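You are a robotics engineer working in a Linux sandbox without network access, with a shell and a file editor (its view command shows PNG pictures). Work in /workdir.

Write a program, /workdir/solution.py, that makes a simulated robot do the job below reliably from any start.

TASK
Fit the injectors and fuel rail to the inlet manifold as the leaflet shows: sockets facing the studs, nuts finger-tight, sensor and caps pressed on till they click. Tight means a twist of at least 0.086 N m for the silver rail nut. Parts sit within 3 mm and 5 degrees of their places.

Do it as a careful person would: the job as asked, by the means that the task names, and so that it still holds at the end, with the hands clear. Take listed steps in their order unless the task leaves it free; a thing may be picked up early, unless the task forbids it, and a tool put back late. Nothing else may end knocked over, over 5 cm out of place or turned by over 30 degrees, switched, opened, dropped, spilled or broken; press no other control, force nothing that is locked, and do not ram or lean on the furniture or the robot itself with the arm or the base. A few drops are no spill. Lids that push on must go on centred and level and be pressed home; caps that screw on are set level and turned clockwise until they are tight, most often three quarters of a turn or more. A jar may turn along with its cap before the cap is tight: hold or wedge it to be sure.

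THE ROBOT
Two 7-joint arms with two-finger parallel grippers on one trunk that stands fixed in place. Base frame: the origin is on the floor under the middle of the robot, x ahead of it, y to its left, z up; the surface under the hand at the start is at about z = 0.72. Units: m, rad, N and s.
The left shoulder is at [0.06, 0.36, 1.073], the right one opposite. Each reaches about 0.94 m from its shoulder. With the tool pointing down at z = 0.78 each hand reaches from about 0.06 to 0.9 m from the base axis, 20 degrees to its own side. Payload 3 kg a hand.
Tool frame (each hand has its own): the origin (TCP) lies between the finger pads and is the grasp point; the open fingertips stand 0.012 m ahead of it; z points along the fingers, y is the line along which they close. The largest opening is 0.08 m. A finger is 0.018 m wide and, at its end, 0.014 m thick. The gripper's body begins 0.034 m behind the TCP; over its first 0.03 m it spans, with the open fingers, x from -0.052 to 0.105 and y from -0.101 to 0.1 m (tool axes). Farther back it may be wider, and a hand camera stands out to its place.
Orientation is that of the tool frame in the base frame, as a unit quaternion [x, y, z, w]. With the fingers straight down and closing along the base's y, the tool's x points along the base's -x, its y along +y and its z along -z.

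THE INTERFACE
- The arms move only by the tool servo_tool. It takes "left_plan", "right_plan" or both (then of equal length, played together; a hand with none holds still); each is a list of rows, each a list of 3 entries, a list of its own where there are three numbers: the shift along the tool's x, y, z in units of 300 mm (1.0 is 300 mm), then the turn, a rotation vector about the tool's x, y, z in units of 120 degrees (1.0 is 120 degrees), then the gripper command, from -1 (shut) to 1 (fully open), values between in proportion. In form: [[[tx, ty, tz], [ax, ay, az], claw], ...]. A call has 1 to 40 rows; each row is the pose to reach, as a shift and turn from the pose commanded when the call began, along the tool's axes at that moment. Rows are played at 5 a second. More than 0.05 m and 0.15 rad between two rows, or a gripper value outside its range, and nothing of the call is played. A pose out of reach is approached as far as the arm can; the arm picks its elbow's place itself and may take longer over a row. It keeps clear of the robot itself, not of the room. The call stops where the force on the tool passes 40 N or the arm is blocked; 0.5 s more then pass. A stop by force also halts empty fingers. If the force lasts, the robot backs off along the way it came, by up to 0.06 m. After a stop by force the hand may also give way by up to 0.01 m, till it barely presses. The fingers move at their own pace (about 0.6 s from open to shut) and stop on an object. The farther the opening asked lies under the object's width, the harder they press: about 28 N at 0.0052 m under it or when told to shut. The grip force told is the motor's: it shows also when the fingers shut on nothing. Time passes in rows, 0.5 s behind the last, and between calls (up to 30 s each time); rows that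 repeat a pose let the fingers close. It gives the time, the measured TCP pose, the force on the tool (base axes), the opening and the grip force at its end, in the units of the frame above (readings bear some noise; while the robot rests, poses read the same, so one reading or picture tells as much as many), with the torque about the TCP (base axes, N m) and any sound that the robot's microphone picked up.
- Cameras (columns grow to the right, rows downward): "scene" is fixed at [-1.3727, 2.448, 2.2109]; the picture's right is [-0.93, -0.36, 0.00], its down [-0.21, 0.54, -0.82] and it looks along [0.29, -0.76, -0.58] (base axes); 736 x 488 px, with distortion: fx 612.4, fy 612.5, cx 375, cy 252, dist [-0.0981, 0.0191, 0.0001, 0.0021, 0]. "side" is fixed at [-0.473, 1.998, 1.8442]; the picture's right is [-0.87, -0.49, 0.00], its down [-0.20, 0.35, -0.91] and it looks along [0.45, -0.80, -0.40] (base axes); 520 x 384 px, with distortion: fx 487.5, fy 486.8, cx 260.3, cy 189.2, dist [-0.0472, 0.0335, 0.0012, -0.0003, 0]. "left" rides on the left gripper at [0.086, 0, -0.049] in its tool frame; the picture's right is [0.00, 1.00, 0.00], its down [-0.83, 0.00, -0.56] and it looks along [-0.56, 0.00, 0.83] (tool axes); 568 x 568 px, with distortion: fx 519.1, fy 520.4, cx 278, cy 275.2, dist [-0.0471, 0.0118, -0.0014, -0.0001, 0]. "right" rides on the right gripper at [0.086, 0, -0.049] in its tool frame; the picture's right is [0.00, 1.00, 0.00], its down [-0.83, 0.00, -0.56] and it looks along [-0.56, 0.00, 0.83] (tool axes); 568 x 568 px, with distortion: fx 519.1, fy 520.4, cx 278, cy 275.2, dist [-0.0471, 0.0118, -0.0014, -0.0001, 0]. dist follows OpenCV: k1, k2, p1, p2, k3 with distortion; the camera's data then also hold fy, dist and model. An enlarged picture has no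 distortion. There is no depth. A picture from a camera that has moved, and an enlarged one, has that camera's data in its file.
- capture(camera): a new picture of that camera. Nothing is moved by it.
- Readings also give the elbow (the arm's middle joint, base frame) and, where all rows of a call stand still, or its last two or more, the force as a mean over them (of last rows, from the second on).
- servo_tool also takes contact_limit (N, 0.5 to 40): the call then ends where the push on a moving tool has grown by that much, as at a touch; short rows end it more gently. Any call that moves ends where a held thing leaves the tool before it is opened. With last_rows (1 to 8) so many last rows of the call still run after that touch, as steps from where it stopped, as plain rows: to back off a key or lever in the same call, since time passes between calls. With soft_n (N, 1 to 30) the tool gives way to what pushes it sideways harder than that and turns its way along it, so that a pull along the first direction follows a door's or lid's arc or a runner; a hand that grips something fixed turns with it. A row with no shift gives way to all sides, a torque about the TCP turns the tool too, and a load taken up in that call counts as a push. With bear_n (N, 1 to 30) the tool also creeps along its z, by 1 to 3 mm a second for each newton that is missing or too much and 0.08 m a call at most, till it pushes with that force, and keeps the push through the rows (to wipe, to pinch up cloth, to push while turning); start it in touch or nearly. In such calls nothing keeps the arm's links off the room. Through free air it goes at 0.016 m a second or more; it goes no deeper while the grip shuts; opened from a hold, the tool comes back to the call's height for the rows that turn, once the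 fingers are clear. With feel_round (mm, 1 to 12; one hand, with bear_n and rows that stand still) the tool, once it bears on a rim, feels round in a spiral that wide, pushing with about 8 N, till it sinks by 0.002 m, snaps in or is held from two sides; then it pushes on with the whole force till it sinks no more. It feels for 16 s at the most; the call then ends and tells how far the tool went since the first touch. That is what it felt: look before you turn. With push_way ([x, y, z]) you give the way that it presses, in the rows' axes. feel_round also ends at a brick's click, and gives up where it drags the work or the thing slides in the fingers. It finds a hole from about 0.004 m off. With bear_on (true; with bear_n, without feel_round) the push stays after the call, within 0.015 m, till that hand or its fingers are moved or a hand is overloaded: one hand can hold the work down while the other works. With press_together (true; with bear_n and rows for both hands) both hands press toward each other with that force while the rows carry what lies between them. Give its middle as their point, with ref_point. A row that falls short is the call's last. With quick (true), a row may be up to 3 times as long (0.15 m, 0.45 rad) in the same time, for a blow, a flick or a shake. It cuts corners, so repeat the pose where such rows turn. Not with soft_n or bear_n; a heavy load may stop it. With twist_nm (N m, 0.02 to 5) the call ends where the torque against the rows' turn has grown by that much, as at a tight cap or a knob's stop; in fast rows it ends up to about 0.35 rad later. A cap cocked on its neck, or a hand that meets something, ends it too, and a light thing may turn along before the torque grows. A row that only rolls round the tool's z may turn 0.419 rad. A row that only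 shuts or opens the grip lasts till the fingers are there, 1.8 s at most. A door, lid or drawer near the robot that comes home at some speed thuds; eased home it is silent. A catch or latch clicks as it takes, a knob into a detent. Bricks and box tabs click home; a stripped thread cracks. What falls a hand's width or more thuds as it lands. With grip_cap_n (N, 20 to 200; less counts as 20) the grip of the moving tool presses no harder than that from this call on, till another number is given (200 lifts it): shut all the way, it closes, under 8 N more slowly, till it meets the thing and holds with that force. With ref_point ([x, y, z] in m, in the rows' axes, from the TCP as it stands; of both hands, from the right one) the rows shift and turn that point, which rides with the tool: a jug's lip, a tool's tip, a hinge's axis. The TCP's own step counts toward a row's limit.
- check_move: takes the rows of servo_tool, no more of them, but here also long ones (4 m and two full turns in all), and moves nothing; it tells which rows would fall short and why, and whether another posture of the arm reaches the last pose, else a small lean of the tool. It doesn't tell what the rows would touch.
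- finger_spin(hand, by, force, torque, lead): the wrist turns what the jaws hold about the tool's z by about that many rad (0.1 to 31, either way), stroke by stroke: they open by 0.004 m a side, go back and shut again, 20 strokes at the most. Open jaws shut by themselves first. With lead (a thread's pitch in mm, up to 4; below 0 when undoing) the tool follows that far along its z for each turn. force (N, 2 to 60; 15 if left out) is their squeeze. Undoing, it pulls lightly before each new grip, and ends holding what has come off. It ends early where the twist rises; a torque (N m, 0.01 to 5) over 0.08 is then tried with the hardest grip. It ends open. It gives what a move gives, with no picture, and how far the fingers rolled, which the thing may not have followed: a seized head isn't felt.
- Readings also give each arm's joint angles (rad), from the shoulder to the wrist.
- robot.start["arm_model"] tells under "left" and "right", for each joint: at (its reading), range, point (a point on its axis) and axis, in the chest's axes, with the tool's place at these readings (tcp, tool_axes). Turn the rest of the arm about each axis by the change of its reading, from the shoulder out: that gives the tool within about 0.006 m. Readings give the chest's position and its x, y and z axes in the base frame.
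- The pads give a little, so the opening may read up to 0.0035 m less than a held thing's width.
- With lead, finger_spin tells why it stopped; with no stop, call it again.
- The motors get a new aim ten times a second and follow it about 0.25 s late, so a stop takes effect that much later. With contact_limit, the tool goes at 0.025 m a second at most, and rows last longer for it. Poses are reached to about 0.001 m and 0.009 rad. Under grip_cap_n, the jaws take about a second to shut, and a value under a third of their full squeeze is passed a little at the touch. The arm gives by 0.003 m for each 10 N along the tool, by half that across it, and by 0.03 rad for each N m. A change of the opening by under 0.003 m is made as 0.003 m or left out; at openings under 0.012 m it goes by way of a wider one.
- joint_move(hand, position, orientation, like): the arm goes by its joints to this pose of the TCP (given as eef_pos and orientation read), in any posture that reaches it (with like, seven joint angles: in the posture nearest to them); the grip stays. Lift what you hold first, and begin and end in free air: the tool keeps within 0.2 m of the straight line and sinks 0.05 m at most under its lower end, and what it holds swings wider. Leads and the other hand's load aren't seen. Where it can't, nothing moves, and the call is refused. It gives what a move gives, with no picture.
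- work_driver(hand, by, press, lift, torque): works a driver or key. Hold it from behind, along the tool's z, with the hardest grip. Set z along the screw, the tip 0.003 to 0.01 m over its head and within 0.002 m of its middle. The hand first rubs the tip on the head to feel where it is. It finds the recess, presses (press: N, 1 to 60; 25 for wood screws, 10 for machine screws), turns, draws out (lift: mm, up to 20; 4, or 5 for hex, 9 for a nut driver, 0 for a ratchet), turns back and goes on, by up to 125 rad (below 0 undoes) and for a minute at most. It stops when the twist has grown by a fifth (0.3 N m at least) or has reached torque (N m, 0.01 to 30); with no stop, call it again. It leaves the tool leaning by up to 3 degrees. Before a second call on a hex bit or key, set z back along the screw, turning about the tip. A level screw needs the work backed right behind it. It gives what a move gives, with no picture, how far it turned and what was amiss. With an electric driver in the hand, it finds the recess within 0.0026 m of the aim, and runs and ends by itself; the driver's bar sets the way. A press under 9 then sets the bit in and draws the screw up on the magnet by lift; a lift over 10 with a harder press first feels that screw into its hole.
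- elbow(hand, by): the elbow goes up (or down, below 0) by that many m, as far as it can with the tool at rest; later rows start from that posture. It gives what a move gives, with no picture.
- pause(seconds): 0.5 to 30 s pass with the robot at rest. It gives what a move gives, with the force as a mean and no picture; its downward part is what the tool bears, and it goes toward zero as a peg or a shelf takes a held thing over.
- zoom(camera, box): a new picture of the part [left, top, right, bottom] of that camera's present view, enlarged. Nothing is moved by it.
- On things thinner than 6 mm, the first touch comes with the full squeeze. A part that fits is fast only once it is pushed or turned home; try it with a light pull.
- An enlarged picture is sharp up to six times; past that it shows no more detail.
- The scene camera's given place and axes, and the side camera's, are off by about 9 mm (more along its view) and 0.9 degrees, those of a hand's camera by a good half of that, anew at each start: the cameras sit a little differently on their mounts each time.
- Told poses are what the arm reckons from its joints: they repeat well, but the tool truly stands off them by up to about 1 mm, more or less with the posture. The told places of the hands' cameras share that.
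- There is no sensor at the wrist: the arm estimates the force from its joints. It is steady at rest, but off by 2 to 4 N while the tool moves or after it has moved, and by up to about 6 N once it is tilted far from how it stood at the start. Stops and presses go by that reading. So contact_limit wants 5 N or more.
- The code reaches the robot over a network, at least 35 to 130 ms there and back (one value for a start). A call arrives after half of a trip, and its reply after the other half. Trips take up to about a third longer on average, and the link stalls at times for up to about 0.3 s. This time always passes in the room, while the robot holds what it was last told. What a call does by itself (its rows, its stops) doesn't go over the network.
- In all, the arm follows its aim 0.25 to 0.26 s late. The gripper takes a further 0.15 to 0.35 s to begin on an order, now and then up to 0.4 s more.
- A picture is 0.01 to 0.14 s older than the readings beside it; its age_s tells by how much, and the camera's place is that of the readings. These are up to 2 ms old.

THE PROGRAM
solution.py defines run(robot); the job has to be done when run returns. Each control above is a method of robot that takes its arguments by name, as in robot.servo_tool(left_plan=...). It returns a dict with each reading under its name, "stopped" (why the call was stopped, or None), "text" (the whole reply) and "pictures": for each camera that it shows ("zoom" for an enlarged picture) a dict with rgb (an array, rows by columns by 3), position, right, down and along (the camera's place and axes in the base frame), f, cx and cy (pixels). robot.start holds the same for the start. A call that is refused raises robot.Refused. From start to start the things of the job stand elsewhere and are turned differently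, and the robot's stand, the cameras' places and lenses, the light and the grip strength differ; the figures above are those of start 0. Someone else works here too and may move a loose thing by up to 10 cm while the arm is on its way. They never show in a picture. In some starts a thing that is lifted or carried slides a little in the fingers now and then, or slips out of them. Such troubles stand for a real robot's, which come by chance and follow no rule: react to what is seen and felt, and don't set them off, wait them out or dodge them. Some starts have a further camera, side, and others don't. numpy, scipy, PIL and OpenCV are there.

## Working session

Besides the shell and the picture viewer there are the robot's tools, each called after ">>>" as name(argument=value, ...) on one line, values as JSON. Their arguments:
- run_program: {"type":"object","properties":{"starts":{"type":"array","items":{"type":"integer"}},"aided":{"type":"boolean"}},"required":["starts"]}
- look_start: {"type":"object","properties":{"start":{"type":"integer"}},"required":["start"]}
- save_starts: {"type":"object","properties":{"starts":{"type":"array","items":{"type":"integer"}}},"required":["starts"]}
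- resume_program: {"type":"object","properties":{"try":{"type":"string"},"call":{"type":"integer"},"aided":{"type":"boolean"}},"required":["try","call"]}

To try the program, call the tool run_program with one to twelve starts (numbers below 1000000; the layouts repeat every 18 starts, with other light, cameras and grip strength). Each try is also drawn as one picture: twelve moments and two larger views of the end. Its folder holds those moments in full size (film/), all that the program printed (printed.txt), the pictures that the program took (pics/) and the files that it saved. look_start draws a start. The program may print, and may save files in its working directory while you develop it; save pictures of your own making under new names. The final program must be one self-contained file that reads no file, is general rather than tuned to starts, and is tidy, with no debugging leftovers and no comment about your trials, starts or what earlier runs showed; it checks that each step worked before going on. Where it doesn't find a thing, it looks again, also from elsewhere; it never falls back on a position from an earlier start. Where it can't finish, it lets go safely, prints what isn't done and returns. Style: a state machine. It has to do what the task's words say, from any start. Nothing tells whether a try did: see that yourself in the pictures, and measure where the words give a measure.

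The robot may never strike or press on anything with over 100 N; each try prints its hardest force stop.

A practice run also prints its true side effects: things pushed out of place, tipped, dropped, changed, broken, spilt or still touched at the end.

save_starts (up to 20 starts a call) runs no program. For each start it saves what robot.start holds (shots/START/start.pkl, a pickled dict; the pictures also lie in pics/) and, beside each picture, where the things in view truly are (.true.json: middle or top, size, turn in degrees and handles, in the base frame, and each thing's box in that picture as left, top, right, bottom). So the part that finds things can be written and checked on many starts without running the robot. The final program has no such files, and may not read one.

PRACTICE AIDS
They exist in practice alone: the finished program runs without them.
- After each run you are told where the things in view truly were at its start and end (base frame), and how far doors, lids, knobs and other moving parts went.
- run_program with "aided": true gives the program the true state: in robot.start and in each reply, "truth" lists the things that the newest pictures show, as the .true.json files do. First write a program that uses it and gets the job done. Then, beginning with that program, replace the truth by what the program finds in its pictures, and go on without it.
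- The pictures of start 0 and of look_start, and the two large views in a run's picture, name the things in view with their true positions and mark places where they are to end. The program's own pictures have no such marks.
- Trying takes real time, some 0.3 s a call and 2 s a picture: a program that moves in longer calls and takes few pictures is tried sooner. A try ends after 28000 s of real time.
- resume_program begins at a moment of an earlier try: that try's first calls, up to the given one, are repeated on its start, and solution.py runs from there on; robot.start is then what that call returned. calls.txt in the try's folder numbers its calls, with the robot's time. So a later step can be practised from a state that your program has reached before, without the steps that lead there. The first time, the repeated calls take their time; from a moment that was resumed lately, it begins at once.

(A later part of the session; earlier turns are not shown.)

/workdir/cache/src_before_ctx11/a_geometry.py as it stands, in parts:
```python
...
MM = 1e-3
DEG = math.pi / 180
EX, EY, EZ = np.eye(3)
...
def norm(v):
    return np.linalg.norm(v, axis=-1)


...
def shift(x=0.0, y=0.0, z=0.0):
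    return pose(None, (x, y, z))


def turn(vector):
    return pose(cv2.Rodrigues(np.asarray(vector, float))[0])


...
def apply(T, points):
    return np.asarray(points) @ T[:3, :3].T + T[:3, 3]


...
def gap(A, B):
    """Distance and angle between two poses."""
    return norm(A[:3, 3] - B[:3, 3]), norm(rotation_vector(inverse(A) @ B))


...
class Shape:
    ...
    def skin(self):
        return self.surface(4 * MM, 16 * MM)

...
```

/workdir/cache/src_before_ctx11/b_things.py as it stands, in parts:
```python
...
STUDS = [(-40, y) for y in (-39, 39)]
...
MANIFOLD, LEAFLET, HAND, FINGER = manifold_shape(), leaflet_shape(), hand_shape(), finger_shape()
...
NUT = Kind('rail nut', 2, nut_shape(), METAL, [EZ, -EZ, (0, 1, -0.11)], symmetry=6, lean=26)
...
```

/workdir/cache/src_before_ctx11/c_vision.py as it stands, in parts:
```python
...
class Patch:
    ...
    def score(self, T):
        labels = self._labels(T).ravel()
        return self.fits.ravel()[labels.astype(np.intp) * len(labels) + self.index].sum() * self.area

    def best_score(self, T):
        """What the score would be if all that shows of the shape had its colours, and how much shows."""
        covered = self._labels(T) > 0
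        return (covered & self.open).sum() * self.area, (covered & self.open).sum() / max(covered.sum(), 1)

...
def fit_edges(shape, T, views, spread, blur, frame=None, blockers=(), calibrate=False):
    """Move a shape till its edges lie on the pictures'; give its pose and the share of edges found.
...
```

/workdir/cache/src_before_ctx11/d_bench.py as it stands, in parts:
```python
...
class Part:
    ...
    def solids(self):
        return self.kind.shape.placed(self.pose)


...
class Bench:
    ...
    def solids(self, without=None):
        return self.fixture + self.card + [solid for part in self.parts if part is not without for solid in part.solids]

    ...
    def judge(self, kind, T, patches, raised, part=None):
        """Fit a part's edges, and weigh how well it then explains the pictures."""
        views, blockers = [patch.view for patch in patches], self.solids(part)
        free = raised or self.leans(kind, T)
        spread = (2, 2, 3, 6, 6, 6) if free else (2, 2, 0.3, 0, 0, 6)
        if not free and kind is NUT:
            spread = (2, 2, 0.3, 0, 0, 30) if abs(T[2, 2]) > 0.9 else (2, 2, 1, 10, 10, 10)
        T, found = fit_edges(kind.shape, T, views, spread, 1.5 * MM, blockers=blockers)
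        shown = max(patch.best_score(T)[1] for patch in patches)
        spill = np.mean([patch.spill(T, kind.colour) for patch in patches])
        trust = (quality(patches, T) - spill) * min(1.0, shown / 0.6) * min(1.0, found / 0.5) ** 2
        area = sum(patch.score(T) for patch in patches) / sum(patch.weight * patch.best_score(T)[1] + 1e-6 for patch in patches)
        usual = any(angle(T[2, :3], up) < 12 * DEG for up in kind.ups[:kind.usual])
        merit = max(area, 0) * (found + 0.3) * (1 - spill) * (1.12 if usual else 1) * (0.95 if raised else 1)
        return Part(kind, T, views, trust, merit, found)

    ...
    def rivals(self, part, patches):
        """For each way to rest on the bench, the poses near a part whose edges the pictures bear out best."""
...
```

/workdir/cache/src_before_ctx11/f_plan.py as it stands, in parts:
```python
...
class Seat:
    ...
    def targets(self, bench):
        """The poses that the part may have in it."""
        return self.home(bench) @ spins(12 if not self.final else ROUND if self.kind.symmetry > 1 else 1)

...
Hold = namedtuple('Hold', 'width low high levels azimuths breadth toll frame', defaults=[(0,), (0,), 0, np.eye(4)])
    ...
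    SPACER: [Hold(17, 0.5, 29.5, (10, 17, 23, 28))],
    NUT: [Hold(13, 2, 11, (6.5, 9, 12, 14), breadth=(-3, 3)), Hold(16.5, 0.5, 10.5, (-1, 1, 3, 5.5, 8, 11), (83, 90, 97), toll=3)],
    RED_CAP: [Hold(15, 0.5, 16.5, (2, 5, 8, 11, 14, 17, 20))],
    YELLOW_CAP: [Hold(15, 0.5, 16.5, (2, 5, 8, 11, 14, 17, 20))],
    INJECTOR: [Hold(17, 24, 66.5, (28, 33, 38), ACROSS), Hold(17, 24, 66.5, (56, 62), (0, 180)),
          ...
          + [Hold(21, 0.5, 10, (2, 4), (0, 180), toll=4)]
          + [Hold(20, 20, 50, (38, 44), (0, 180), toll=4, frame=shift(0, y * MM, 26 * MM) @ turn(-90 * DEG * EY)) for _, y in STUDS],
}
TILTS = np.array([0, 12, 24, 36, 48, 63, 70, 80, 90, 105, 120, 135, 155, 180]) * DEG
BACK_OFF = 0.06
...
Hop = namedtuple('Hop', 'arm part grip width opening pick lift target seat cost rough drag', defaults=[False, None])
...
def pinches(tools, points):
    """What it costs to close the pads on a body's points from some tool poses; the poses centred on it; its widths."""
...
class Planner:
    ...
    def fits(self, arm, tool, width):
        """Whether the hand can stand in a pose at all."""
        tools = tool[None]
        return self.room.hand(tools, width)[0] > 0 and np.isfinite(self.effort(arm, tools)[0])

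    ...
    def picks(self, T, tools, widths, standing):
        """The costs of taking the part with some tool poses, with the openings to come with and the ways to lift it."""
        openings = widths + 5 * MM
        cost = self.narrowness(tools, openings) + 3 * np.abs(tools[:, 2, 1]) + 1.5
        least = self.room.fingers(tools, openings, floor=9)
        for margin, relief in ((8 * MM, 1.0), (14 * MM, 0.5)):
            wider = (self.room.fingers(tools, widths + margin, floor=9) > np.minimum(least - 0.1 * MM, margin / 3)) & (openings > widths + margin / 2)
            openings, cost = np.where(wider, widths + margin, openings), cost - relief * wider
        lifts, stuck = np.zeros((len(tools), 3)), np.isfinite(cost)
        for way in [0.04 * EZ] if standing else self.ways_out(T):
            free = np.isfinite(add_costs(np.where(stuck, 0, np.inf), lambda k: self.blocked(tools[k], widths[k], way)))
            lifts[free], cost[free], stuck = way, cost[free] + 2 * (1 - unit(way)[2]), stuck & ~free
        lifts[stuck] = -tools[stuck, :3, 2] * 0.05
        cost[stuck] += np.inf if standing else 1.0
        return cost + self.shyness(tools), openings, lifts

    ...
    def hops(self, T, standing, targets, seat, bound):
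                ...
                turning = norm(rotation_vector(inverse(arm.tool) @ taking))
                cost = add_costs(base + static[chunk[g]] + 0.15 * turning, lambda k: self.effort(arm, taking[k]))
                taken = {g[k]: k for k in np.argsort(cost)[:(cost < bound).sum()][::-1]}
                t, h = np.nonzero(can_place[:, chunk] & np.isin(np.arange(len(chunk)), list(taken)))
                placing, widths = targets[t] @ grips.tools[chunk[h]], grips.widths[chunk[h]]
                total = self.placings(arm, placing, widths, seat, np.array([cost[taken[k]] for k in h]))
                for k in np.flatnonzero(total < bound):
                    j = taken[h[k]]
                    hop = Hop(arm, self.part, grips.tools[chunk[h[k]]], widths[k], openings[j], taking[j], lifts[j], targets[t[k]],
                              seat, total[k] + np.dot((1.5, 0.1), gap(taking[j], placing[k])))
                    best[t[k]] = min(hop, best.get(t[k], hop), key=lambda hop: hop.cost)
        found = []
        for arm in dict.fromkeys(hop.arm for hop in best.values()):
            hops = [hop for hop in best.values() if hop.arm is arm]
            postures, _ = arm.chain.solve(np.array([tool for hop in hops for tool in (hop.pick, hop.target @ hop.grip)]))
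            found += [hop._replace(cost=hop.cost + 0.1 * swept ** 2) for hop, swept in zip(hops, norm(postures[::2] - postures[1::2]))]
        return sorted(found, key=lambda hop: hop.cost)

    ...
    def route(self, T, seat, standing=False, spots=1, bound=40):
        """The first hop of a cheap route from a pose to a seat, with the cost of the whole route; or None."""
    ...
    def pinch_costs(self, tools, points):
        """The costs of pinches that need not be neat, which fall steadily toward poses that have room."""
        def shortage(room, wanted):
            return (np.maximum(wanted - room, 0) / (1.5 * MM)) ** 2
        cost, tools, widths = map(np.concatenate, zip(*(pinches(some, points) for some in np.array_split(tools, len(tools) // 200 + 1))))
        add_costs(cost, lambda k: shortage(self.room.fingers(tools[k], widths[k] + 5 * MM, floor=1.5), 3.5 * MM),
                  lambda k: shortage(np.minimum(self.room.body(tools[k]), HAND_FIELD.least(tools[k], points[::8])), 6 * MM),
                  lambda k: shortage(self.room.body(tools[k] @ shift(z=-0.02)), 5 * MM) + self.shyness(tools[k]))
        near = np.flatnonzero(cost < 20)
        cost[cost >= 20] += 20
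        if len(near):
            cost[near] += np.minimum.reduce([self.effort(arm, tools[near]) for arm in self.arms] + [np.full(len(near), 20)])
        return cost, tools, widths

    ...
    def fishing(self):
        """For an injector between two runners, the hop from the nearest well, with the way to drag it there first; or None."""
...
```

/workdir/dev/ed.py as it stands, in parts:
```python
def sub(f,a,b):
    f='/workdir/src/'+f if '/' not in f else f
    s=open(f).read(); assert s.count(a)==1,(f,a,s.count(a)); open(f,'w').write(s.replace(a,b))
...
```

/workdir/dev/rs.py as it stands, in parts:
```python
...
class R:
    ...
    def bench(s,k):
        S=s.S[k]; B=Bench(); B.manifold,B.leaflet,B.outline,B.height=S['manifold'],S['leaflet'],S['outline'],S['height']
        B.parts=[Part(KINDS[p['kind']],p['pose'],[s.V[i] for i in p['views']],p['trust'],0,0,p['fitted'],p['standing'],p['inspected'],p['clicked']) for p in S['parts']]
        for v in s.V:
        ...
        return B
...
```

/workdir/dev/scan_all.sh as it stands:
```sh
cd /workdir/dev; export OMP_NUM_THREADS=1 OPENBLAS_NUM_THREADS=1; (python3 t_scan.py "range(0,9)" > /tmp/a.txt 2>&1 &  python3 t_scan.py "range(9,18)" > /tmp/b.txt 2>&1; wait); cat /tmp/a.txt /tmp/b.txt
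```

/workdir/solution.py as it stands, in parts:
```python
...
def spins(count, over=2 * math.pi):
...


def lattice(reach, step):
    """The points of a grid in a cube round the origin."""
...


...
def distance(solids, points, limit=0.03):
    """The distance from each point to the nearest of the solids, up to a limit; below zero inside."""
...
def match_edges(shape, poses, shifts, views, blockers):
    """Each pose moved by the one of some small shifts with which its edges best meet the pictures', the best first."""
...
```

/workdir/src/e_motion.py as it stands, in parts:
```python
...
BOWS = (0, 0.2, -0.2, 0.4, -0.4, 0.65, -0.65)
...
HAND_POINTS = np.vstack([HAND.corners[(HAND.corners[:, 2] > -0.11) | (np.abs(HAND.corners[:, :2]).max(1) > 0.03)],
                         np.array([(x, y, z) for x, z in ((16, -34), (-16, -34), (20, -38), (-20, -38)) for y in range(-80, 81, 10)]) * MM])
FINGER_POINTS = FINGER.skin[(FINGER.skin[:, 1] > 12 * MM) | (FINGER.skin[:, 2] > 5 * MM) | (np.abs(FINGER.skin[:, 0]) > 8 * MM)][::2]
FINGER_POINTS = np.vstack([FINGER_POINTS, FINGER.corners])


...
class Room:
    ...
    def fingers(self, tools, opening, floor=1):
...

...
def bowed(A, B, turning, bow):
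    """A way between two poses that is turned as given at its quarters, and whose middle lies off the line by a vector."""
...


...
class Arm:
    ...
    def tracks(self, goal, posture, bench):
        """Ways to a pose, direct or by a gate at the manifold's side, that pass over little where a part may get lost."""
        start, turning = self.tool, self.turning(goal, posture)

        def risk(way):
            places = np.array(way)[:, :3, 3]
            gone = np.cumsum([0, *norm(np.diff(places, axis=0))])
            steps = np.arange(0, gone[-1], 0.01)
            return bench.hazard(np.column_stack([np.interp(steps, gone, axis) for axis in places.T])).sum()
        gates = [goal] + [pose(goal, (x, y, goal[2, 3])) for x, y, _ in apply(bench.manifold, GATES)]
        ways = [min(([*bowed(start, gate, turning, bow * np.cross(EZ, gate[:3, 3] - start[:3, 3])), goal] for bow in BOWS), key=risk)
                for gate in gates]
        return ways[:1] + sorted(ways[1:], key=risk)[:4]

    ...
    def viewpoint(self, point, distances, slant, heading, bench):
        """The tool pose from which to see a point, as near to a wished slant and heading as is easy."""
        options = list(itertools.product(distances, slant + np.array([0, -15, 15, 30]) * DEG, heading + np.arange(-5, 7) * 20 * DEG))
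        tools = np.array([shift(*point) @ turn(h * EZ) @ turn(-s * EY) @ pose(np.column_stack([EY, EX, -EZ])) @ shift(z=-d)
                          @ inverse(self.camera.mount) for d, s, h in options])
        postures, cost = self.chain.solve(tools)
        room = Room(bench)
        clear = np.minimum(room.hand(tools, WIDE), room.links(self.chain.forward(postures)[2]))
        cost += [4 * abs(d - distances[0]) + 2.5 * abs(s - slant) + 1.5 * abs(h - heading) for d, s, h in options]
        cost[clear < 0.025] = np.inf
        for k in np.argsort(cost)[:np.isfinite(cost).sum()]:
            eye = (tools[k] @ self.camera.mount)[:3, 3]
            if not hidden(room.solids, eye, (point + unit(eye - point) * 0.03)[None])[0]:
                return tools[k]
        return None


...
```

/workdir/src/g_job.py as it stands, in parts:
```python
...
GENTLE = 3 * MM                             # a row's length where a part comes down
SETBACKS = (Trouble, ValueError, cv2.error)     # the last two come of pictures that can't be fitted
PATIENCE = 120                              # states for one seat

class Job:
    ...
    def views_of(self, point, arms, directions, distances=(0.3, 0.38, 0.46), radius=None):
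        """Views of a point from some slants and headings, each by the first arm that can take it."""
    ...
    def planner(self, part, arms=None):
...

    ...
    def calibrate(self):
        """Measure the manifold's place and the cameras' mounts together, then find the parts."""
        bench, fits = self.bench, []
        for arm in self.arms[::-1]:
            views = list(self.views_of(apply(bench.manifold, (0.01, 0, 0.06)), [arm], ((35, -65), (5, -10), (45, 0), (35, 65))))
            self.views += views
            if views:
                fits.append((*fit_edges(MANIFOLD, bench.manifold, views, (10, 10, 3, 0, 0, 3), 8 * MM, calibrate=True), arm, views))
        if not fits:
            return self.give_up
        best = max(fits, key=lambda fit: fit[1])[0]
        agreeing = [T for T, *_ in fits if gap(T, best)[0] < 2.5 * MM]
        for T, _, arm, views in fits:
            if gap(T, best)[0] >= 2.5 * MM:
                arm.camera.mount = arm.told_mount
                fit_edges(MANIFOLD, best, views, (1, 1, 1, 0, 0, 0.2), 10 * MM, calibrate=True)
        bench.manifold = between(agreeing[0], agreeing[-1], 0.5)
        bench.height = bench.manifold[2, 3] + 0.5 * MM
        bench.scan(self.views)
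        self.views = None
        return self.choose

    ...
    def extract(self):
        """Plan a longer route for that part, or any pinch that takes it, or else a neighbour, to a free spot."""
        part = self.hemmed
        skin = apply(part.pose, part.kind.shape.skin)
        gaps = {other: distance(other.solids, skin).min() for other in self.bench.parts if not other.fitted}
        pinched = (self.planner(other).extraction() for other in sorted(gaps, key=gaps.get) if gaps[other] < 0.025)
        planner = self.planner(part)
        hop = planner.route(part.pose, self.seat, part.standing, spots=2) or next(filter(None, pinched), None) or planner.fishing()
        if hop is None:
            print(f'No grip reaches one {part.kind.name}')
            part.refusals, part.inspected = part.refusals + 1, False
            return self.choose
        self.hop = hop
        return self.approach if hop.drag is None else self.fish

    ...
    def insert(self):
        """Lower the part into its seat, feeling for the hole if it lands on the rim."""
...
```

```bash
cd /workdir; cat src/b_things.py
```

```text
# ---------------------------------------------------------------------------------------------
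# The things of the job
# ---------------------------------------------------------------------------------------------
# The manifold's frame lies on the bench under the middle boss; the studs stand toward -x, and y
# runs along the row of bosses. A part's frame lies in its lower end, with the same axes once the
# part is fitted.

NOTHING, GREEN, BLUE, RED, YELLOW, BLACK, GREY, METAL, PLATE, WOOD, PAPER = range(11)
ORIGIN = (0, 0, 0)
BOSSES = [(0, y) for y in (-78, 0, 78)]
STUDS = [(-40, y) for y in (-39, 39)]
PORT, NIPPLE, VALVE = (75, 60), (75, -60), (0, -88)
RACK_HOLES = [(35, y) for y in (215, 270, 325)]
BLOCK_HOLE = (35, 405)


def manifold_shape():
    shape = Shape(1.0)
    shape.box((-70, -135, 0), (110, 135, 6), PLATE)
    shape.box((-62, -112, 1), (-52, 112, 50), GREY, fillet=3)
    shape.lathe((75, 0, 36), EY, [(30, -105), (30, 95)], GREY)
    shape.lathe((75, 0, 36), EY, [(31, -125), (31, -105), (30, -105), (30, -104)], GREY, edges=False)
    shape.lathe((75, 0, 36), EY, [(26, -140), (26, -125)], GREY, edges=False)
    shape.lathe((75, 0, 36), EY, [(31, 95), (31, 116)], GREY, edges=False)
    for x, y in itertools.product((-60, 100), (-125, 125)):
        shape.lathe((x, y, 0), EZ, [(7, 6), (7, 10)], GREY, edges=False)
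    for x, y in BOSSES:
        shape.lathe((0, y, 26), EX, [(17, -52), (17, 75)], GREY)
        shape.lathe((x, y, 0), EZ, [(14, 26), (14, 56.5)], GREY)
        shape.lathe((x, y, 0), EZ, [(14, 56.5), (14, 60.5)], GREY, edges=False)
        shape.ring((x, y, 0), EZ, 9.9, 59.6, 1, sunk=1).ring((x, y, 0), EZ, 13.5, 60.5)
        shape.ring((-62, y, 26.3), -EX, 13.8, 0.05, 1)
    for x, y in STUDS:
        shape.lathe((x, y, 0), EZ, [(11, 6), (8.5, 109), (3.9, 109), (3.9, 154.1), (3, 155)], GREY, (1, 2, 4))
    shape.lathe((*PORT, 0), EZ, [(15, 36), (15, 80), (14.5, 80.5)], GREY, (2,))
    shape.ring((*PORT, 0), EZ, 6.8, 79.6, 1, sunk=1)
    shape.lathe((*NIPPLE, 0), EZ, [(9, 36), (9, 72)], GREY, (1,))
    shape.lathe((*NIPPLE, 0), EZ, [(3.6, 72), (3.6, 83), (2.6, 84)], YELLOW, (0, 1, 2))
    return shape


def holder_shape(low, high, holes, radius):
    shape = Shape(1.0).box(low, high, WOOD, fillet=0.6)
    for x, y in holes:
        shape.ring((x, y, 0), EZ, radius, high[2] - 1, 1, sunk=1).ring((x, y, 0), EZ, radius + 1, high[2], 1)
    return shape


def leaflet_shape():
    """A tent card; its frame lies under the middle of the front edge, with x toward the back."""
    shape = Shape(5.0)
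    for foot, run in ((0, 134), (193, -59)):
        shape.box((-1, -210, 0), (1, 210, math.hypot(run, 265)), PAPER,
                  at=shift(foot * MM) @ turn(EY * math.atan2(run, 265)))
    return shape


def bush_shape(radius, height, bore, colour):
    shape = Shape(0.4).lathe(ORIGIN, EZ, [(radius, 0.3), (radius, height - 0.3)], colour)
    for end, facing in ((0, -1), (height, 1)):
        shape.ring(ORIGIN, EZ, radius, end - 0.6 * facing)
        shape.ring(ORIGIN, EZ, bore, end - facing, facing, sunk=1)
    return shape


def cap_shape(colour):
    shape = Shape(0.4).lathe(ORIGIN, EZ, [(7.5, 0.3), (7.5, 16.6)], colour)
    shape.ring(ORIGIN, EZ, 7.5, 0.6).ring(ORIGIN, EZ, 7.5, 13).ring(ORIGIN, EZ, 6.6, 17, 1)
    return shape.ring(ORIGIN, EZ, 4.4, 0, -1).ring(ORIGIN, EZ, 6.6, 0, -1)


def nut_shape():
    shape = Shape(0.4).lathe(ORIGIN, EZ, [(8.5, 0), (8.5, 1.5)], METAL, (0, 1))
    for spin in spins(3, math.pi):
        shape.box((-3.75, -6.5, 1.5), (3.75, 6.5, 11), METAL, edges=False, at=spin)
    corners = [apply(spin, (7.5, 0, 0)) for spin in spins(6)]
    for a, b in zip(corners, corners[1:] + corners[:1]):
        shape.line(a + 11 * EZ, b + 11 * EZ).line(a + 2.5 * EZ, a + 11 * EZ)
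    return shape.ring(ORIGIN, EZ, 4.25, 11, 1).ring(ORIGIN, EZ, 4.25, 0, -1)


def injector_shape():
    shape = Shape(0.5)
    shape.lathe(ORIGIN, EZ, [(3.5, 0), (4.55, 1.5), (4.55, 24), (8.4, 24), (8.4, 40.3)], METAL, (0, 3))
    shape.lathe(ORIGIN, EZ, [(8.5, 40.3), (8.5, 65.3), (7.8, 66)], BLUE, (0, 1, 2))
    shape.lathe(ORIGIN, EZ, [(5.5, 66), (5.5, 77.8), (4.2, 80)], METAL, (1, 2))
    shape.ring(ORIGIN, EZ, 5.6, 73.8).ring(ORIGIN, EZ, 5.6, 76.4)
    return shape.box((-21.8, -7, 50), (-6, 7, 62), BLACK, fillet=1.5)


def sensor_shape():
    shape = Shape(0.5).lathe(ORIGIN, EZ, [(5.05, 0), (6.55, 1.5), (6.55, 13)], BLACK, (0, 1))
    shape.ring(ORIGIN, EZ, 6.7, 5.25).ring(ORIGIN, EZ, 6.7, 6.95)
    shape.box((-11.9, -10.9, 13), (11.9, 10.9, 29), BLACK, fillet=2.5)
    return shape.box((-26, -7, 17), (-11, 7, 27), METAL, fillet=1.2)


def rail_shape():
    shape = Shape(1.0).box((-9.4, -100, 10.6), (9.4, 100, 28), YELLOW, fillet=2.5)
    for x, y in BOSSES:
        shape.lathe((x, y, 0), EZ, [(10.5, 0), (10.5, 11)], YELLOW, (0,))
    for x, y in STUDS:
        shape.box((-50, y - 10, 24), (-8, y + 10, 28), YELLOW, fillet=0.8).ring((x, y, 0), EZ, 4.7, 27.5, 1, sunk=1)
    shape.lathe((*VALVE, 0), EZ, [(3.65, 28), (3.65, 39), (2.65, 40)], YELLOW, (0, 1, 2))
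    return shape.lathe((0, 0, 19.2), EY, [(3.85, 100), (3.85, 122)], YELLOW, (1,))


def hand_shape():
    """The gripper's body with its camera and the wrist, in the tool frame."""
    shape = Shape()
    for x, y, front in ((16, 89, -34), (12, 96, -36), (20, 90, -38), (12, 102, -41), (18.5, 98, -46), (27, 25, -60)):
        shape.box((-x, -y, -112), (x, y, front), edges=False)
    shape.box((-51, -17, -80), (-20, 17, -44.5), edges=False)
    shape.box((-11.5, -12, -28), (11.5, 12, -4.5), edges=False, at=shift(82.5 * MM, 0, -51 * MM) @ turn(-0.6 * EY))
    shape.box((0, -7, -5), (75, 7, 5), edges=False, at=shift(25 * MM, 0, -95 * MM) @ turn(-0.45 * EY))
    shape.box((30, -28, -155), (92, 28, -112), edges=False, at=turn(45 * DEG * EZ))
    return shape.lathe(ORIGIN, EZ, [(48, -260), (48, -110)], edges=False)


def finger_shape():
    """The finger on the side of +y, with its pad at y = 0."""
    shape = Shape().box((-9, 0, -6), (9, 14, 12), edges=False)
    return shape.box((-9.5, 5, -15), (9.5, 20, -6), edges=False).box((-10.5, 8, -34), (10.5, 26, -15), edges=False)


MANIFOLD, LEAFLET, HAND, FINGER = manifold_shape(), leaflet_shape(), hand_shape(), finger_shape()
RACK = holder_shape((15, 190, 0), (55, 350, 30), RACK_HOLES, 5)
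BLOCK = holder_shape((15, 385, 0), (55, 425, 20), [BLOCK_HOLE], 7)


def finger_poses(opening):
    return [spin @ shift(0, opening / 2, 0) for spin in spins(2)]


def resting(shape, T, point):
    """The pose in which a shape, turned as in T, touches the level z = 0 with one of its points over the origin."""
    x, y, _ = apply(T, point)
    return shift(-x, -y, -apply(T, shape.corners)[:, 2].min()) @ T


@dataclass(eq=False)
class Kind:
    name: str
    count: int
    shape: Shape
    colour: int             # the colour that it is found by
    ups: list               # the directions in it that may point up while it rests
    usual: int = 1          # so many of the first of those are the usual ones,
    steady: int = 3         # and so many are fit to put it down in
    symmetry: int = 1       # in so many turns about its z it looks the same
    reversible: bool = False
    lean: float = 0         # let go so many degrees off a rest, it still falls into it

    @cached_property
    def key(self):
        """The middle of its body of that colour."""
        solids = [solid for solid in self.shape.solids if solid.colour == self.colour]
        return max(solids, key=lambda solid: solid.half.prod()).centre[:3, 3]

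    @cached_property
    def rests(self):
        """Its poses on a level surface, with the key over the origin."""
        return [resting(self.shape, swing(up, EZ), self.key) for up in self.ups]

    def reversed(self, T):
        """A pose turned end for end."""
        return T @ shift(z=2 * self.shape.middle[2]) @ turn(math.pi * EX)

    def likenesses(self, T):
        """The poses in which it looks as it does in T."""
        poses = T @ spins(self.symmetry)
        return np.vstack([poses, self.reversed(poses)]) if self.reversible else poses

    def off_rest(self, T, rest):
        """The least turn that brings it from a pose into a rest."""
        poses = self.likenesses(T)
        return swing(apply(pose(poses[np.argmax(poses[:, 2, :3] @ rest[2, :3])]), rest[2, :3]), EZ)

    def settled(self, T, height):
        """The pose into which it falls when it is let go just over a level surface."""
        by = max((self.off_rest(T, rest) for rest in self.rests), key=np.trace)
        return shift(*apply(T, self.key)[:2], height) @ resting(self.shape, by @ T, self.key)

    def landings(self, rest, lean):
        """The poses over the origin that lean off a rest by an angle."""
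        tips = [turn(lean * spin[:3, 0]) for spin in spins(4 if lean else 1)]
        sides = spins(2 if self.symmetry > 1 and abs(rest[2, 2]) < 0.9 else 1)
        return np.vstack([spins(8) @ resting(self.shape, tip @ rest @ side, self.key) for tip in tips for side in sides])


ROUND = 24
SEAL = Kind('seal', 3, bush_shape(9.5, 12, 5, GREEN), GREEN, [EZ, EX], symmetry=ROUND, reversible=True, lean=28)
INJECTOR = Kind('injector', 3, injector_shape(), BLUE, [(0.07, 1, 0), (0.07, -1, 0), -EX, (0.95, 0, 0.32)], 2, 2)
SPACER = Kind('spacer', 2, bush_shape(8.5, 30, 4.6, BLACK), BLACK, [EZ, EX], symmetry=ROUND, reversible=True, lean=12)
RAIL = Kind('fuel rail', 1, rail_shape(), YELLOW, [EZ, (-1, 0, -0.07), (0.52, 0, 0.85), (0, -0.065, -1)], 1, 2)
NUT = Kind('rail nut', 2, nut_shape(), METAL, [EZ, -EZ, (0, 1, -0.11)], symmetry=6, lean=26)
RED_CAP = Kind('red cap', 1, cap_shape(RED), RED, [EZ, -EZ, EX], symmetry=ROUND, lean=18)
YELLOW_CAP = Kind('yellow cap', 1, cap_shape(YELLOW), YELLOW, [EZ, -EZ, EX], symmetry=ROUND, lean=18)
SENSOR = Kind('air sensor', 1, sensor_shape(), BLACK, [EY, -EY, -EX, -EZ, (0.64, 0, 0.76)], 2, 4, lean=18)
CAPS = (RED_CAP, YELLOW_CAP)
KINDS = [RAIL, INJECTOR, SEAL, RED_CAP, YELLOW_CAP, SENSOR, SPACER, NUT]
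```

```bash
cd /workdir; cat src/c_vision.py; awk 'length>130{print FILENAME":"FNR": "length}' src/*.py
```

```text
# ---------------------------------------------------------------------------------------------
# Pictures, and fitting shapes to them
# ---------------------------------------------------------------------------------------------

class Camera:
    """What has been learnt about a hand camera: its place on the tool and its colour cast."""

    def __init__(self, mount):
        self.mount = mount
        self.cast = None


class View:
    """An undistorted picture from a hand camera."""

    def __init__(self, picture, camera, tool, opening):
        self.rgb = picture['rgb'].astype(np.float32)
        self.f, self.centre = picture['f'], np.array([picture['cx'], picture['cy']])
        self.size = np.array(self.rgb.shape[1::-1])
        self.camera, self.tool, self.opening = camera, tool, opening
        self.fingers = [solid for T in finger_poses(opening) for solid in FINGER.placed(tool @ T)]

    @property
    def place(self):
        return self.tool @ self.camera.mount

    @property
    def eye(self):
        return self.place[:3, 3]

    def project(self, points):
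        local = apply(inverse(self.place), points)
        depth = np.maximum(local[..., 2], 0.01)
        return local[..., :2] / depth[..., None] * self.f + self.centre, depth

    def rays(self, pixels):
        """Directions through pixels, of unit depth."""
        flat = (np.asarray(pixels) - self.centre) / self.f
        return np.concatenate([flat, np.ones_like(flat[..., :1])], -1) @ self.place[:3, :3].T

    def on_level(self, pixel, height):
        ray = self.rays(pixel)
        return self.eye + ray * (height - self.eye[2]) / min(ray[2], -1e-3)

    def frames(self, points, border=4):
        pixels, _ = self.project(points)
        return ((pixels > border) & (pixels < self.size - 1 - border)).all(-1)

    def shows(self, point, blockers=(), border=4):
        return self.frames(point, border) and not hidden([*blockers, *self.fingers], self.eye, point[None])[0]

    @cached_property
    def tones(self):
        """Redness, blueness and brightness on a log scale, with the bench at zero."""
        level = np.log(cv2.GaussianBlur(self.rgb, (0, 0), 0.7) + 6)
        tones = np.dstack([level[..., 0] - level[..., 1], level[..., 2] - level[..., 1], level.max(-1)])
        some = tones[::4, ::4].reshape(-1, 3)
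        cast, tolerance = ((0.06, -0.24), 0.15) if self.camera.cast is None else (self.camera.cast, 0.05)
        bench = (np.abs(some[:, :2] - cast) < tolerance).all(1)
        if bench.mean() > 0.3 or self.camera.cast is None:
            cast = np.median(some[bench, :2], 0) if bench.any() else np.array(cast)
            self.camera.cast = cast if self.camera.cast is None else self.camera.cast
        return tones - np.float32([*cast, np.percentile(some[:, 2], 65)])

    @cached_property
    def smooth(self):
        return cv2.GaussianBlur(np.sqrt(self.rgb + 8), (0, 0), 0.8)

    def grain(self, blur):
        """How strongly and which way the edges run round each pixel, as a vector at twice the angle of their normal."""
        u, v = (cv2.Sobel(self.smooth, -1, *order, scale=0.25) for order in ((1, 0), (0, 1)))
        uu, uv, vv = (u * u).sum(-1), (u * v).sum(-1), (v * v).sum(-1)
        return cv2.GaussianBlur(np.dstack([uu - vv, 2 * uv]) / (uu + vv + 0.25)[..., None], (0, 0), blur)

    def steps(self, pixels, normals, reach):
        """Where the colour steps along lines through pixels: offsets in pixels, and weights."""
        k = np.arange(-reach - 2, reach + 3, dtype=np.float32)
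        line = pixels[:, None] + k[None, :, None] * normals[:, None]
        across = normals[:, None, ::-1] * (1.5, -1.5)
        profile = sum(cv2.remap(self.smooth, (line + s * across).astype(np.float32), None, cv2.INTER_LINEAR,
                                borderMode=cv2.BORDER_REPLICATE) for s in (-1, 0, 1)) / 3
        slope = norm(profile[:, 2:] - profile[:, :-2])
        a, b, c = slope[:, :-2], slope[:, 1:-1], slope[:, 2:]
        peak = (b > a) & (b >= c) & (b > 0.15)
        return k[2:-2] + np.where(peak, 0.5 * (a - c) / np.minimum(a - 2 * b + c, -1e-6), 0), peak * b * b / (b * b + 0.25)


def likeness(tones, colour):
    """How well pixels fit a colour, from -1 to 1."""
    red, blue, bright = np.moveaxis(tones, -1, 0)
    dull = np.minimum(0.3 - np.abs(red), 0.45 - blue + red) / 0.06
    if colour == GREEN:
        fit = np.minimum(-red - blue - 0.6, -red - 0.25) / 0.2
    elif colour == BLUE:
        fit = (blue - red - 1.0) / 0.1
    elif colour == RED:
        fit = (red - 0.6) / 0.15
    elif colour == YELLOW:
        fit = np.minimum(-blue - 2 * np.maximum(red, 0.08) - 0.02, red + 0.3) / 0.12
    elif colour == BLACK:
        fit = np.minimum.reduce([(-bright - 0.4) / 0.15, (blue - 0.18 * bright - 0.22) / 0.05, (0.45 - blue + red) / 0.08])
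    elif colour == PLATE:
        fit = np.minimum(blue - red - 0.42, 1.05 - blue + red) / 0.08
    elif colour == WOOD:
        fit = np.minimum(red - 0.09, -blue - 0.05) / 0.05
    elif colour == METAL:
        fit = np.minimum(np.maximum((blue - 0.065) / 0.035, -0.6), dull)
        fit = np.minimum(fit, np.maximum((bright + 1.0) / 0.25, 0))
    else:
        fit = np.minimum((blue - 0.05) / 0.03, dull if colour == GREY else 1)
    return np.clip(fit, -1, 1)


def paint(canvas, solids, pixels, depths, value=None):
    """Draw solids in their colours, far ones first, given their corners' pixels and depths."""
    ends = np.cumsum([0] + [len(solid.corners) for solid in solids])
    nearness = np.add.reduceat(depths, ends[:-1]) / np.diff(ends) if solids else []
    fine = np.clip(pixels * 16, -2e5, 2e5).round().astype(np.int32)
    for k in np.argsort(nearness)[::-1]:
        cv2.fillConvexPoly(canvas, cv2.convexHull(fine[ends[k]:ends[k + 1]]), value or solids[k].colour, shift=4)
    return canvas


def silhouette(view, solids, grow=0):
    """The pixels of a view that solids cover."""
    mask = np.zeros(view.rgb.shape[:2], np.uint8)
    if solids:
        paint(mask, solids, *view.project(np.vstack([solid.corners for solid in solids])), value=1)
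    return cv2.dilate(mask, np.ones((2 * grow + 1, 2 * grow + 1))) > 0


class Patch:
    """The piece of a view around a point, which tells how well a shape's colours lie on it."""

    def __init__(self, view, shape, point, slack, known=(), mask=None):
        self.view, self.shape, self.to_camera = view, shape, inverse(view.place)
        pixel, depth = view.project(point)
        half = (shape.radius + slack) * view.f / depth
        self.scale = min(2.0, 60 / half)
        self.origin, count = pixel - half, round(2 * half * self.scale)
        self.grain = depth / view.f / self.scale
        self.weight = 0.2 / depth
        self.area = (self.grain / MM) ** 2 * self.weight
        grid = np.stack(np.meshgrid(np.arange(count), np.arange(count)), -1) / self.scale + self.origin
        tones = cv2.remap(view.tones, grid.astype(np.float32), None, cv2.INTER_LINEAR)
        front = (view.eye + view.rays(grid) * (depth - min(shape.radius, 12 * MM))).reshape(-1, 3)
        self.open = (((grid > 0) & (grid < view.size - 1)).all(-1)
                     & ~hidden([*known, *view.fingers], view.eye, front).reshape(count, count))
        if mask is not None:
            self.open &= cv2.remap(mask.astype(np.uint8), grid.astype(np.float32), None, cv2.INTER_NEAREST) > 0
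        self.behind = np.zeros((count, count), np.uint8)
        for low in (True, False):
            if solids := [solid for solid in known if (solid.colour == PLATE) == low]:
                paint(self.behind, solids, *self._project(np.vstack([solid.corners for solid in solids]), np.eye(4)))
        self.fits = np.zeros((PAPER + 1, count, count), np.float32)
        for colour in {solid.colour for solid in shape.solids}:
            taken = np.isin(self.behind, (GREY, METAL, PAPER) if colour in (GREY, METAL, PAPER) else colour)
            self.fits[colour] = likeness(tones, colour) * self.open * ~taken
        self.bare = np.abs(tones[..., 1]) < 0.09
        self.index = np.arange(count * count)

    def _project(self, points, T):
        local = apply(self.to_camera @ T, points)
        depth = np.maximum(local[:, 2], 0.01)
        return (local[:, :2] / depth[:, None] * self.view.f + self.view.centre - self.origin) * self.scale, depth

    def _labels(self, T):
        return paint(np.zeros(self.open.shape, np.uint8), self.shape.solids, *self._project(self.shape.corners, T))

    def score(self, T):
        labels = self._labels(T).ravel()
        return self.fits.ravel()[labels.astype(np.intp) * len(labels) + self.index].sum() * self.area

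    def best_score(self, T):
        """What the score would be if all that shows of the shape had its colours, and how much shows."""
        covered = self._labels(T) > 0
        return (covered & self.open).sum() * self.area, (covered & self.open).sum() / max(covered.sum(), 1)

    def spill(self, T, colour):
        """The share of a band round the shape that has its colour too, or is neither bench nor a known thing."""
        away = cv2.distanceTransform((self._labels(T) == 0).astype(np.uint8), cv2.DIST_L2, 3) * self.grain
        band = (away > 2 * MM) & (away < 5 * MM) & self.open
        return ((self.fits[colour] > 0) | (~self.bare & (self.behind == 0)))[band].sum() / max(band.sum(), 1)


def climb(patches, T, pivot, axes, step, finest=0.2 * MM, outer=np.eye(4)):
    """Shift and turn a shape along some axes of an outer frame while its colours fit better."""
    lever = 0.6 * patches[0].shape.radius
    best = sum(patch.score(T) for patch in patches)
    while step >= finest:
        for _ in range(12):
            before = best
            for axis in axes:
                for sign in (1, -1):
                    frame = pose(outer, apply(T, pivot))
                    trial = frame @ nudge(np.eye(6)[axis] * sign * (step if axis < 3 else step / lever)) @ inverse(frame) @ T
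                    score = sum(patch.score(trial) for patch in patches)
                    if score > best:
                        best, T = score, trial
                        break
            if best == before:
                break
        step /= 2
    return best, T


def quality(patches, T):
    """How well a shape's colours fit, from -1 to 1."""
    return sum(patch.score(T) for patch in patches) / max(sum(patch.best_score(T)[0] for patch in patches), 1.0)


def edges_in_sight(view, shape, T, blockers):
    """The edge points of a shape that a view shows: their places, pixels, depths and normals in the picture."""
    points, tangents, probes = shape.edges(apply(inverse(T), view.eye))
    points, tangents, probes = apply(T, points), tangents @ T[:3, :3].T, apply(T, probes)
    keep = np.flatnonzero(view.frames(points, 6))
    keep = keep[~hidden([*shape.placed(T), *blockers, *view.fingers], view.eye, probes[keep])]
    pixels, depth = view.project(points[keep])
    return points[keep], pixels, depth, unit((view.project(points[keep] + 1e-4 * tangents[keep])[0] - pixels)[:, ::-1] * (1, -1))


def match_edges(shape, poses, shifts, views, blockers):
    """Each pose moved by the one of some small shifts with which its edges best meet the pictures', the best first."""
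    point = apply(poses[0], shape.middle)
    scores = np.zeros((len(poses), len(shifts)))
    for view in views:
        pixel, depth = view.project(point)
        grain, moves = view.grain(0.5 * MM * view.f / depth), view.project(point + shifts)[0] - pixel
        for score, T in zip(scores, poses):
            _, pixels, _, normals = edges_in_sight(view, shape, T, blockers)
            if len(pixels) > 10:
                u, v = normals[::2].T
                found = cv2.remap(grain, (pixels[::2] + moves[:, None]).astype(np.float32), None, cv2.INTER_NEAREST)
                score += (found * np.column_stack([u * u - v * v, 2 * u * v])).sum((1, 2)) / math.sqrt(len(u))
    return [moved(poses[k], shifts[scores[k].argmax()]) for k in np.argsort(-scores.max(1))]


def edge_terms(view, shape, T, blockers, blur):
    """For each edge point in sight: its place, how its pixel follows a shift, and the steps near it."""
    points, pixels, depth, normals = edges_in_sight(view, shape, T, blockers)
    if len(points) < 5:
        return None
    scale = view.f / depth
    slope = np.column_stack([normals, -(normals * (pixels - view.centre)).sum(1) / view.f]) * scale[:, None]
    width = np.maximum(blur * scale, 0.7)
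    return points, slope @ view.place[:3, :3].T, width, view.steps(pixels, normals, min(60, math.ceil(3 * width.max()) + 1))


def lever_terms(points, slopes, frame):
    """How the pixels follow a small shift and turn in a frame."""
    slopes = slopes @ frame[:3, :3]
    return np.hstack([slopes, np.cross(apply(inverse(frame), points), slopes)])


def fit_edges(shape, T, views, spread, blur, frame=None, blockers=(), calibrate=False):
    """Move a shape till its edges lie on the pictures'; give its pose and the share of edges found.

    spread is how far it may shift (mm) and turn (degrees) in the frame, blur how far off the edges
    may be at first. To calibrate, the camera's mount and each view's own small error move too.
    """
    frame = pose(None, apply(T, shape.middle)) if frame is None else frame
    units = np.array([MM] * 3 + [DEG] * 3)
    sigma = np.maximum(spread, 1e-3) * units
    if calibrate:
        sigma = np.concatenate([sigma, (4, 4, 10, 0.6, 0.6, 0.6) * units] + [(0.3, 0.3, 0.3, 0.03, 0.03, 0.03) * units] * len(views))
    x, start, found = np.zeros(len(sigma)), T, 0.0
    mount = views[0].camera.mount
    for width in np.geomspace(blur, 0.12 * MM, round(2 * math.log(blur / MM) + 6)):
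        terms = []
        for k, view in enumerate(views):
            if (seen := edge_terms(view, shape, T, blockers, width)) is not None:
                points, slopes, widths, (offsets, weights) = seen
                J = np.zeros((len(points), len(x)))
                J[:, :6] = lever_terms(points, slopes, frame)
                if calibrate:
                    J[:, 6:12] = J[:, 12 + 6 * k:18 + 6 * k] = -lever_terms(points, slopes, view.place)
                    offsets = offsets - (J[:, 12:] @ x[12:])[:, None]
                terms.append((J, widths, offsets, weights))
        if not terms:
            return start, 0.0
        dx = np.zeros(len(x))
        for _ in range(6):
            H, g, shares = np.diag(sigma ** -2.0), -x / sigma ** 2, []
            for J, widths, offsets, weights in terms:
                near = weights * np.exp(-0.5 * ((offsets - (J @ dx)[:, None]) / widths[:, None]) ** 2)
                total = near.sum(1)
                weight = total / (total + 0.15) / widths ** 2 * shape.spacing / 6
                H += J.T @ (J * weight[:, None])
                g += J.T @ (weight * (near * offsets).sum(1) / np.maximum(total, 1e-9))
                shares.append(near.max(1))
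            dx = np.linalg.solve(H, g)
        x += dx
        T, found = frame @ nudge(x[:6]) @ inverse(frame) @ start, np.concatenate(shares).mean()
        if calibrate:
            views[0].camera.mount = mount @ nudge(x[6:12])
    return T, found


src/c_vision.py:265: 133
src/d_bench.py:199: 131
src/d_bench.py:225: 132
src/d_bench.py:242: 132
src/e_motion.py:126: 140
src/e_motion.py:127: 133
src/e_motion.py:313: 133
src/e_motion.py:407: 133
src/f_plan.py:54: 131
src/f_plan.py:65: 133
src/f_plan.py:208: 150
src/f_plan.py:251: 131
src/f_plan.py:258: 135
src/f_plan.py:321: 137
src/g_job.py:126: 132
src/g_job.py:205: 131
```

```bash
cd /workdir; cat > /tmp/e.py <<'E'
import sys; sys.path.insert(0,'/workdir/dev')
from ed import *
sub('c_vision.py','''        sigma = np.concatenate([sigma, (4, 4, 10, 0.6, 0.6, 0.6) * units] + [(0.3, 0.3, 0.3, 0.03, 0.03, 0.03) * units] * len(views))
''','''        of_mount, of_view = (4, 4, 10, 0.6, 0.6, 0.6) * units, (0.3, 0.3, 0.3, 0.03, 0.03, 0.03) * units
        sigma = np.concatenate([sigma, of_mount, *[of_view] * len(views)])
''')
sub('d_bench.py','''        area = sum(patch.score(T) for patch in patches) / sum(patch.weight * patch.best_score(T)[1] + 1e-6 for patch in patches)
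''','''        area = sum(patch.score(T) for patch in patches) / sum(patch.weight * patch.best_score(T)[1] + 1e-6 for patch in patches)
''')
sub('e_motion.py','''FINGER_POINTS = FINGER.skin[(FINGER.skin[:, 1] > 12 * MM) | (FINGER.skin[:, 2] > 5 * MM) | (np.abs(FINGER.skin[:, 0]) > 8 * MM)][::2]
FINGER_POINTS = np.vstack([FINGER_POINTS, FINGER.corners])
''','''FINGER_POINTS = np.vstack([FINGER.skin[(FINGER.skin[:, 1] > 12 * MM) | (FINGER.skin[:, 2] > 5 * MM)
                                       | (np.abs(FINGER.skin[:, 0]) > 8 * MM)][::2], FINGER.corners])
''')
sub('e_motion.py','''                         np.array([(x, y, z) for x, z in ((16, -34), (-16, -34), (20, -38), (-20, -38)) for y in range(-80, 81, 10)]) * MM])
''','''                         np.array([(x, y, z) for x, z in ((16, -34), (-16, -34), (20, -38), (-20, -38))
                                   for y in range(-80, 81, 10)]) * MM])
''')
sub('e_motion.py','''        ways = [min(([*bowed(start, gate, turning, bow * np.cross(EZ, gate[:3, 3] - start[:3, 3])), goal] for bow in BOWS), key=risk)
                for gate in gates]
''','''        ways = [min(([*bowed(start, gate, turning, bow * np.cross(EZ, gate[:3, 3] - start[:3, 3])), goal] for bow in BOWS),
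                    key=risk) for gate in gates]
''')
sub('e_motion.py','''        options = list(itertools.product(distances, slant + np.array([0, -15, 15, 30]) * DEG, heading + np.arange(-5, 7) * 20 * DEG))
''','''        slants, headings = slant + np.array([0, -15, 15, 30]) * DEG, heading + np.arange(-5, 7) * 20 * DEG
        options = list(itertools.product(distances, slants, headings))
''')
sub('f_plan.py','''    NUT: [Hold(13, 2, 11, (6.5, 9, 12, 14), breadth=(-3, 3)), Hold(16.5, 0.5, 10.5, (-1, 1, 3, 5.5, 8, 11), (83, 90, 97), toll=3)],
''','''    NUT: [Hold(13, 2, 11, (6.5, 9, 12, 14), breadth=(-3, 3)),
          Hold(16.5, 0.5, 10.5, (-1, 1, 3, 5.5, 8, 11), (83, 90, 97), toll=3)],
''')
sub('f_plan.py','''          + [Hold(20, 20, 50, (38, 44), (0, 180), toll=4, frame=shift(0, y * MM, 26 * MM) @ turn(-90 * DEG * EY)) for _, y in STUDS],
''','''          + [Hold(20, 20, 50, (38, 44), (0, 180), toll=4, frame=shift(0, y * MM, 26 * MM) @ turn(-90 * DEG * EY))
             for _, y in STUDS],
''')
sub('f_plan.py','''            wider = (self.room.fingers(tools, widths + margin, floor=9) > np.minimum(least - 0.1 * MM, margin / 3)) & (openings > widths + margin / 2)
''','''            wider = self.room.fingers(tools, widths + margin, floor=9) > np.minimum(least - 0.1 * MM, margin / 3)
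            wider &= openings > widths + margin / 2
''')
sub('f_plan.py','''                    hop = Hop(arm, self.part, grips.tools[chunk[h[k]]], widths[k], openings[j], taking[j], lifts[j], targets[t[k]],
                              seat, total[k] + np.dot((1.5, 0.1), gap(taking[j], placing[k])))
''','''                    hop = Hop(arm, self.part, grips.tools[chunk[h[k]]], widths[k], openings[j], taking[j], lifts[j],
                              targets[t[k]], seat, total[k] + np.dot((1.5, 0.1), gap(taking[j], placing[k])))
''')
sub('f_plan.py','''            found += [hop._replace(cost=hop.cost + 0.1 * swept ** 2) for hop, swept in zip(hops, norm(postures[::2] - postures[1::2]))]
''','''            sweeps = norm(postures[::2] - postures[1::2])
            found += [hop._replace(cost=hop.cost + 0.1 * swept ** 2) for hop, swept in zip(hops, sweeps)]
''')
sub('f_plan.py','''        cost, tools, widths = map(np.concatenate, zip(*(pinches(some, points) for some in np.array_split(tools, len(tools) // 200 + 1))))
''','''        batches = np.array_split(tools, len(tools) // 200 + 1)
        cost, tools, widths = map(np.concatenate, zip(*(pinches(some, points) for some in batches)))
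''')
sub('g_job.py','''            views = list(self.views_of(apply(bench.manifold, (0.01, 0, 0.06)), [arm], ((35, -65), (5, -10), (45, 0), (35, 65))))
''','''            views = list(self.views_of(apply(bench.manifold, (0.01, 0, 0.06)), [arm], ((35, -65), (5, -10), (45, 0), (35, 65))))
''')
sub('g_job.py','''                fits.append((*fit_edges(MANIFOLD, bench.manifold, views, (10, 10, 3, 0, 0, 3), 8 * MM, calibrate=True), arm, views))
''','''                T, found = fit_edges(MANIFOLD, bench.manifold, views, (10, 10, 3, 0, 0, 3), 8 * MM, calibrate=True)
                fits.append((T, found, arm, views))
''')
sub('g_job.py','''        hop = planner.route(part.pose, self.seat, part.standing, spots=2) or next(filter(None, pinched), None) or planner.fishing()
''','''        hop = (planner.route(part.pose, self.seat, part.standing, spots=2) or next(filter(None, pinched), None)
               or planner.fishing())
''')
sub('g_job.py','''SETBACKS = (Trouble, ValueError, cv2.error)     # the last two come of pictures that can't be fitted
''','''SETBACKS = (Trouble, ValueError, IndexError, cv2.error)     # all but the first come of pictures that can't be fitted
''')
E
./py /tmp/e.py; awk 'length>130{print FILENAME":"FNR": "$0}' src/*.py; tail -c 200 src/f_plan.py | cat -A | tail -4
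```

```text
src/d_bench.py:199:             rival = max((self.judge(kind, T, fresh, False, part) for T in self.rivals(part, fresh)), key=lambda rival: rival.sharp)
src/d_bench.py:225:         votes = -norm(points - part.point) - 9 * ((distance(self.fixture, points) < 3 * MM) | (points[:, 2] < self.height + 3 * MM))
src/d_bench.py:242:             starts = match_edges(kind.shape, best.pose @ spins(3 * rolls), lattice(3 * MM, 0.75 * MM), views, self.solids(part))[:3]
        hop = Hop(arm, self.part, inverse(swung) @ tool, 11 * MM, 14 * MM, tool, 0.1 * EZ, swung, None, 0, True, drag)$
        return hop if np.isfinite(efforts[arm]) else None$
$
$
```

```bash
cd /workdir; cat > /tmp/e.py <<'E'
import sys; sys.path.insert(0,'/workdir/dev')
from ed import *
sub('d_bench.py','''            rival = max((self.judge(kind, T, fresh, False, part) for T in self.rivals(part, fresh)), key=lambda rival: rival.sharp)
''','''            rivals = (self.judge(kind, T, fresh, False, part) for T in self.rivals(part, fresh))
            rival = max(rivals, key=lambda rival: rival.sharp)
''')
sub('d_bench.py','''        votes = -norm(points - part.point) - 9 * ((distance(self.fixture, points) < 3 * MM) | (points[:, 2] < self.height + 3 * MM))
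''','''        buried = (distance(self.fixture, points) < 3 * MM) | (points[:, 2] < self.height + 3 * MM)
        votes = -norm(points - part.point) - 9 * buried
''')
sub('d_bench.py','''            starts = match_edges(kind.shape, best.pose @ spins(3 * rolls), lattice(3 * MM, 0.75 * MM), views, self.solids(part))[:3]
''','''            rolled = best.pose @ spins(3 * rolls)
            starts = match_edges(kind.shape, rolled, lattice(3 * MM, 0.75 * MM), views, self.solids(part))[:3]
''')
E
./py /tmp/e.py; ./build.sh; ./py dev/unused.py; ./py -c "import solution; print('ok')"; cd dev; timeout 500 ../py t_gen.py "range(3)" | cut -c1-200; cd ..; md5sum solution.py
```

```text
local match_edges score 729
local match_edges score 734
name NOTHING 305
longest [129, 129, 129, 129, 130] 0
ok
0 ok 19 17s 
1 ok 20 26s ROUGH rail nut [169. -75.] l spot[ 0.48 -0.15] c1.5 th10 pick10 tip8 m14 yaw1
2 ok 21 28s ROUGH seal [126.  91.] l spot[ 0.54 -0.06] c1.4 th8 pick8 tip8 m14 yaw10
5acd4fa301e2aa9f39329056d8dfa8ff  solution.py
```

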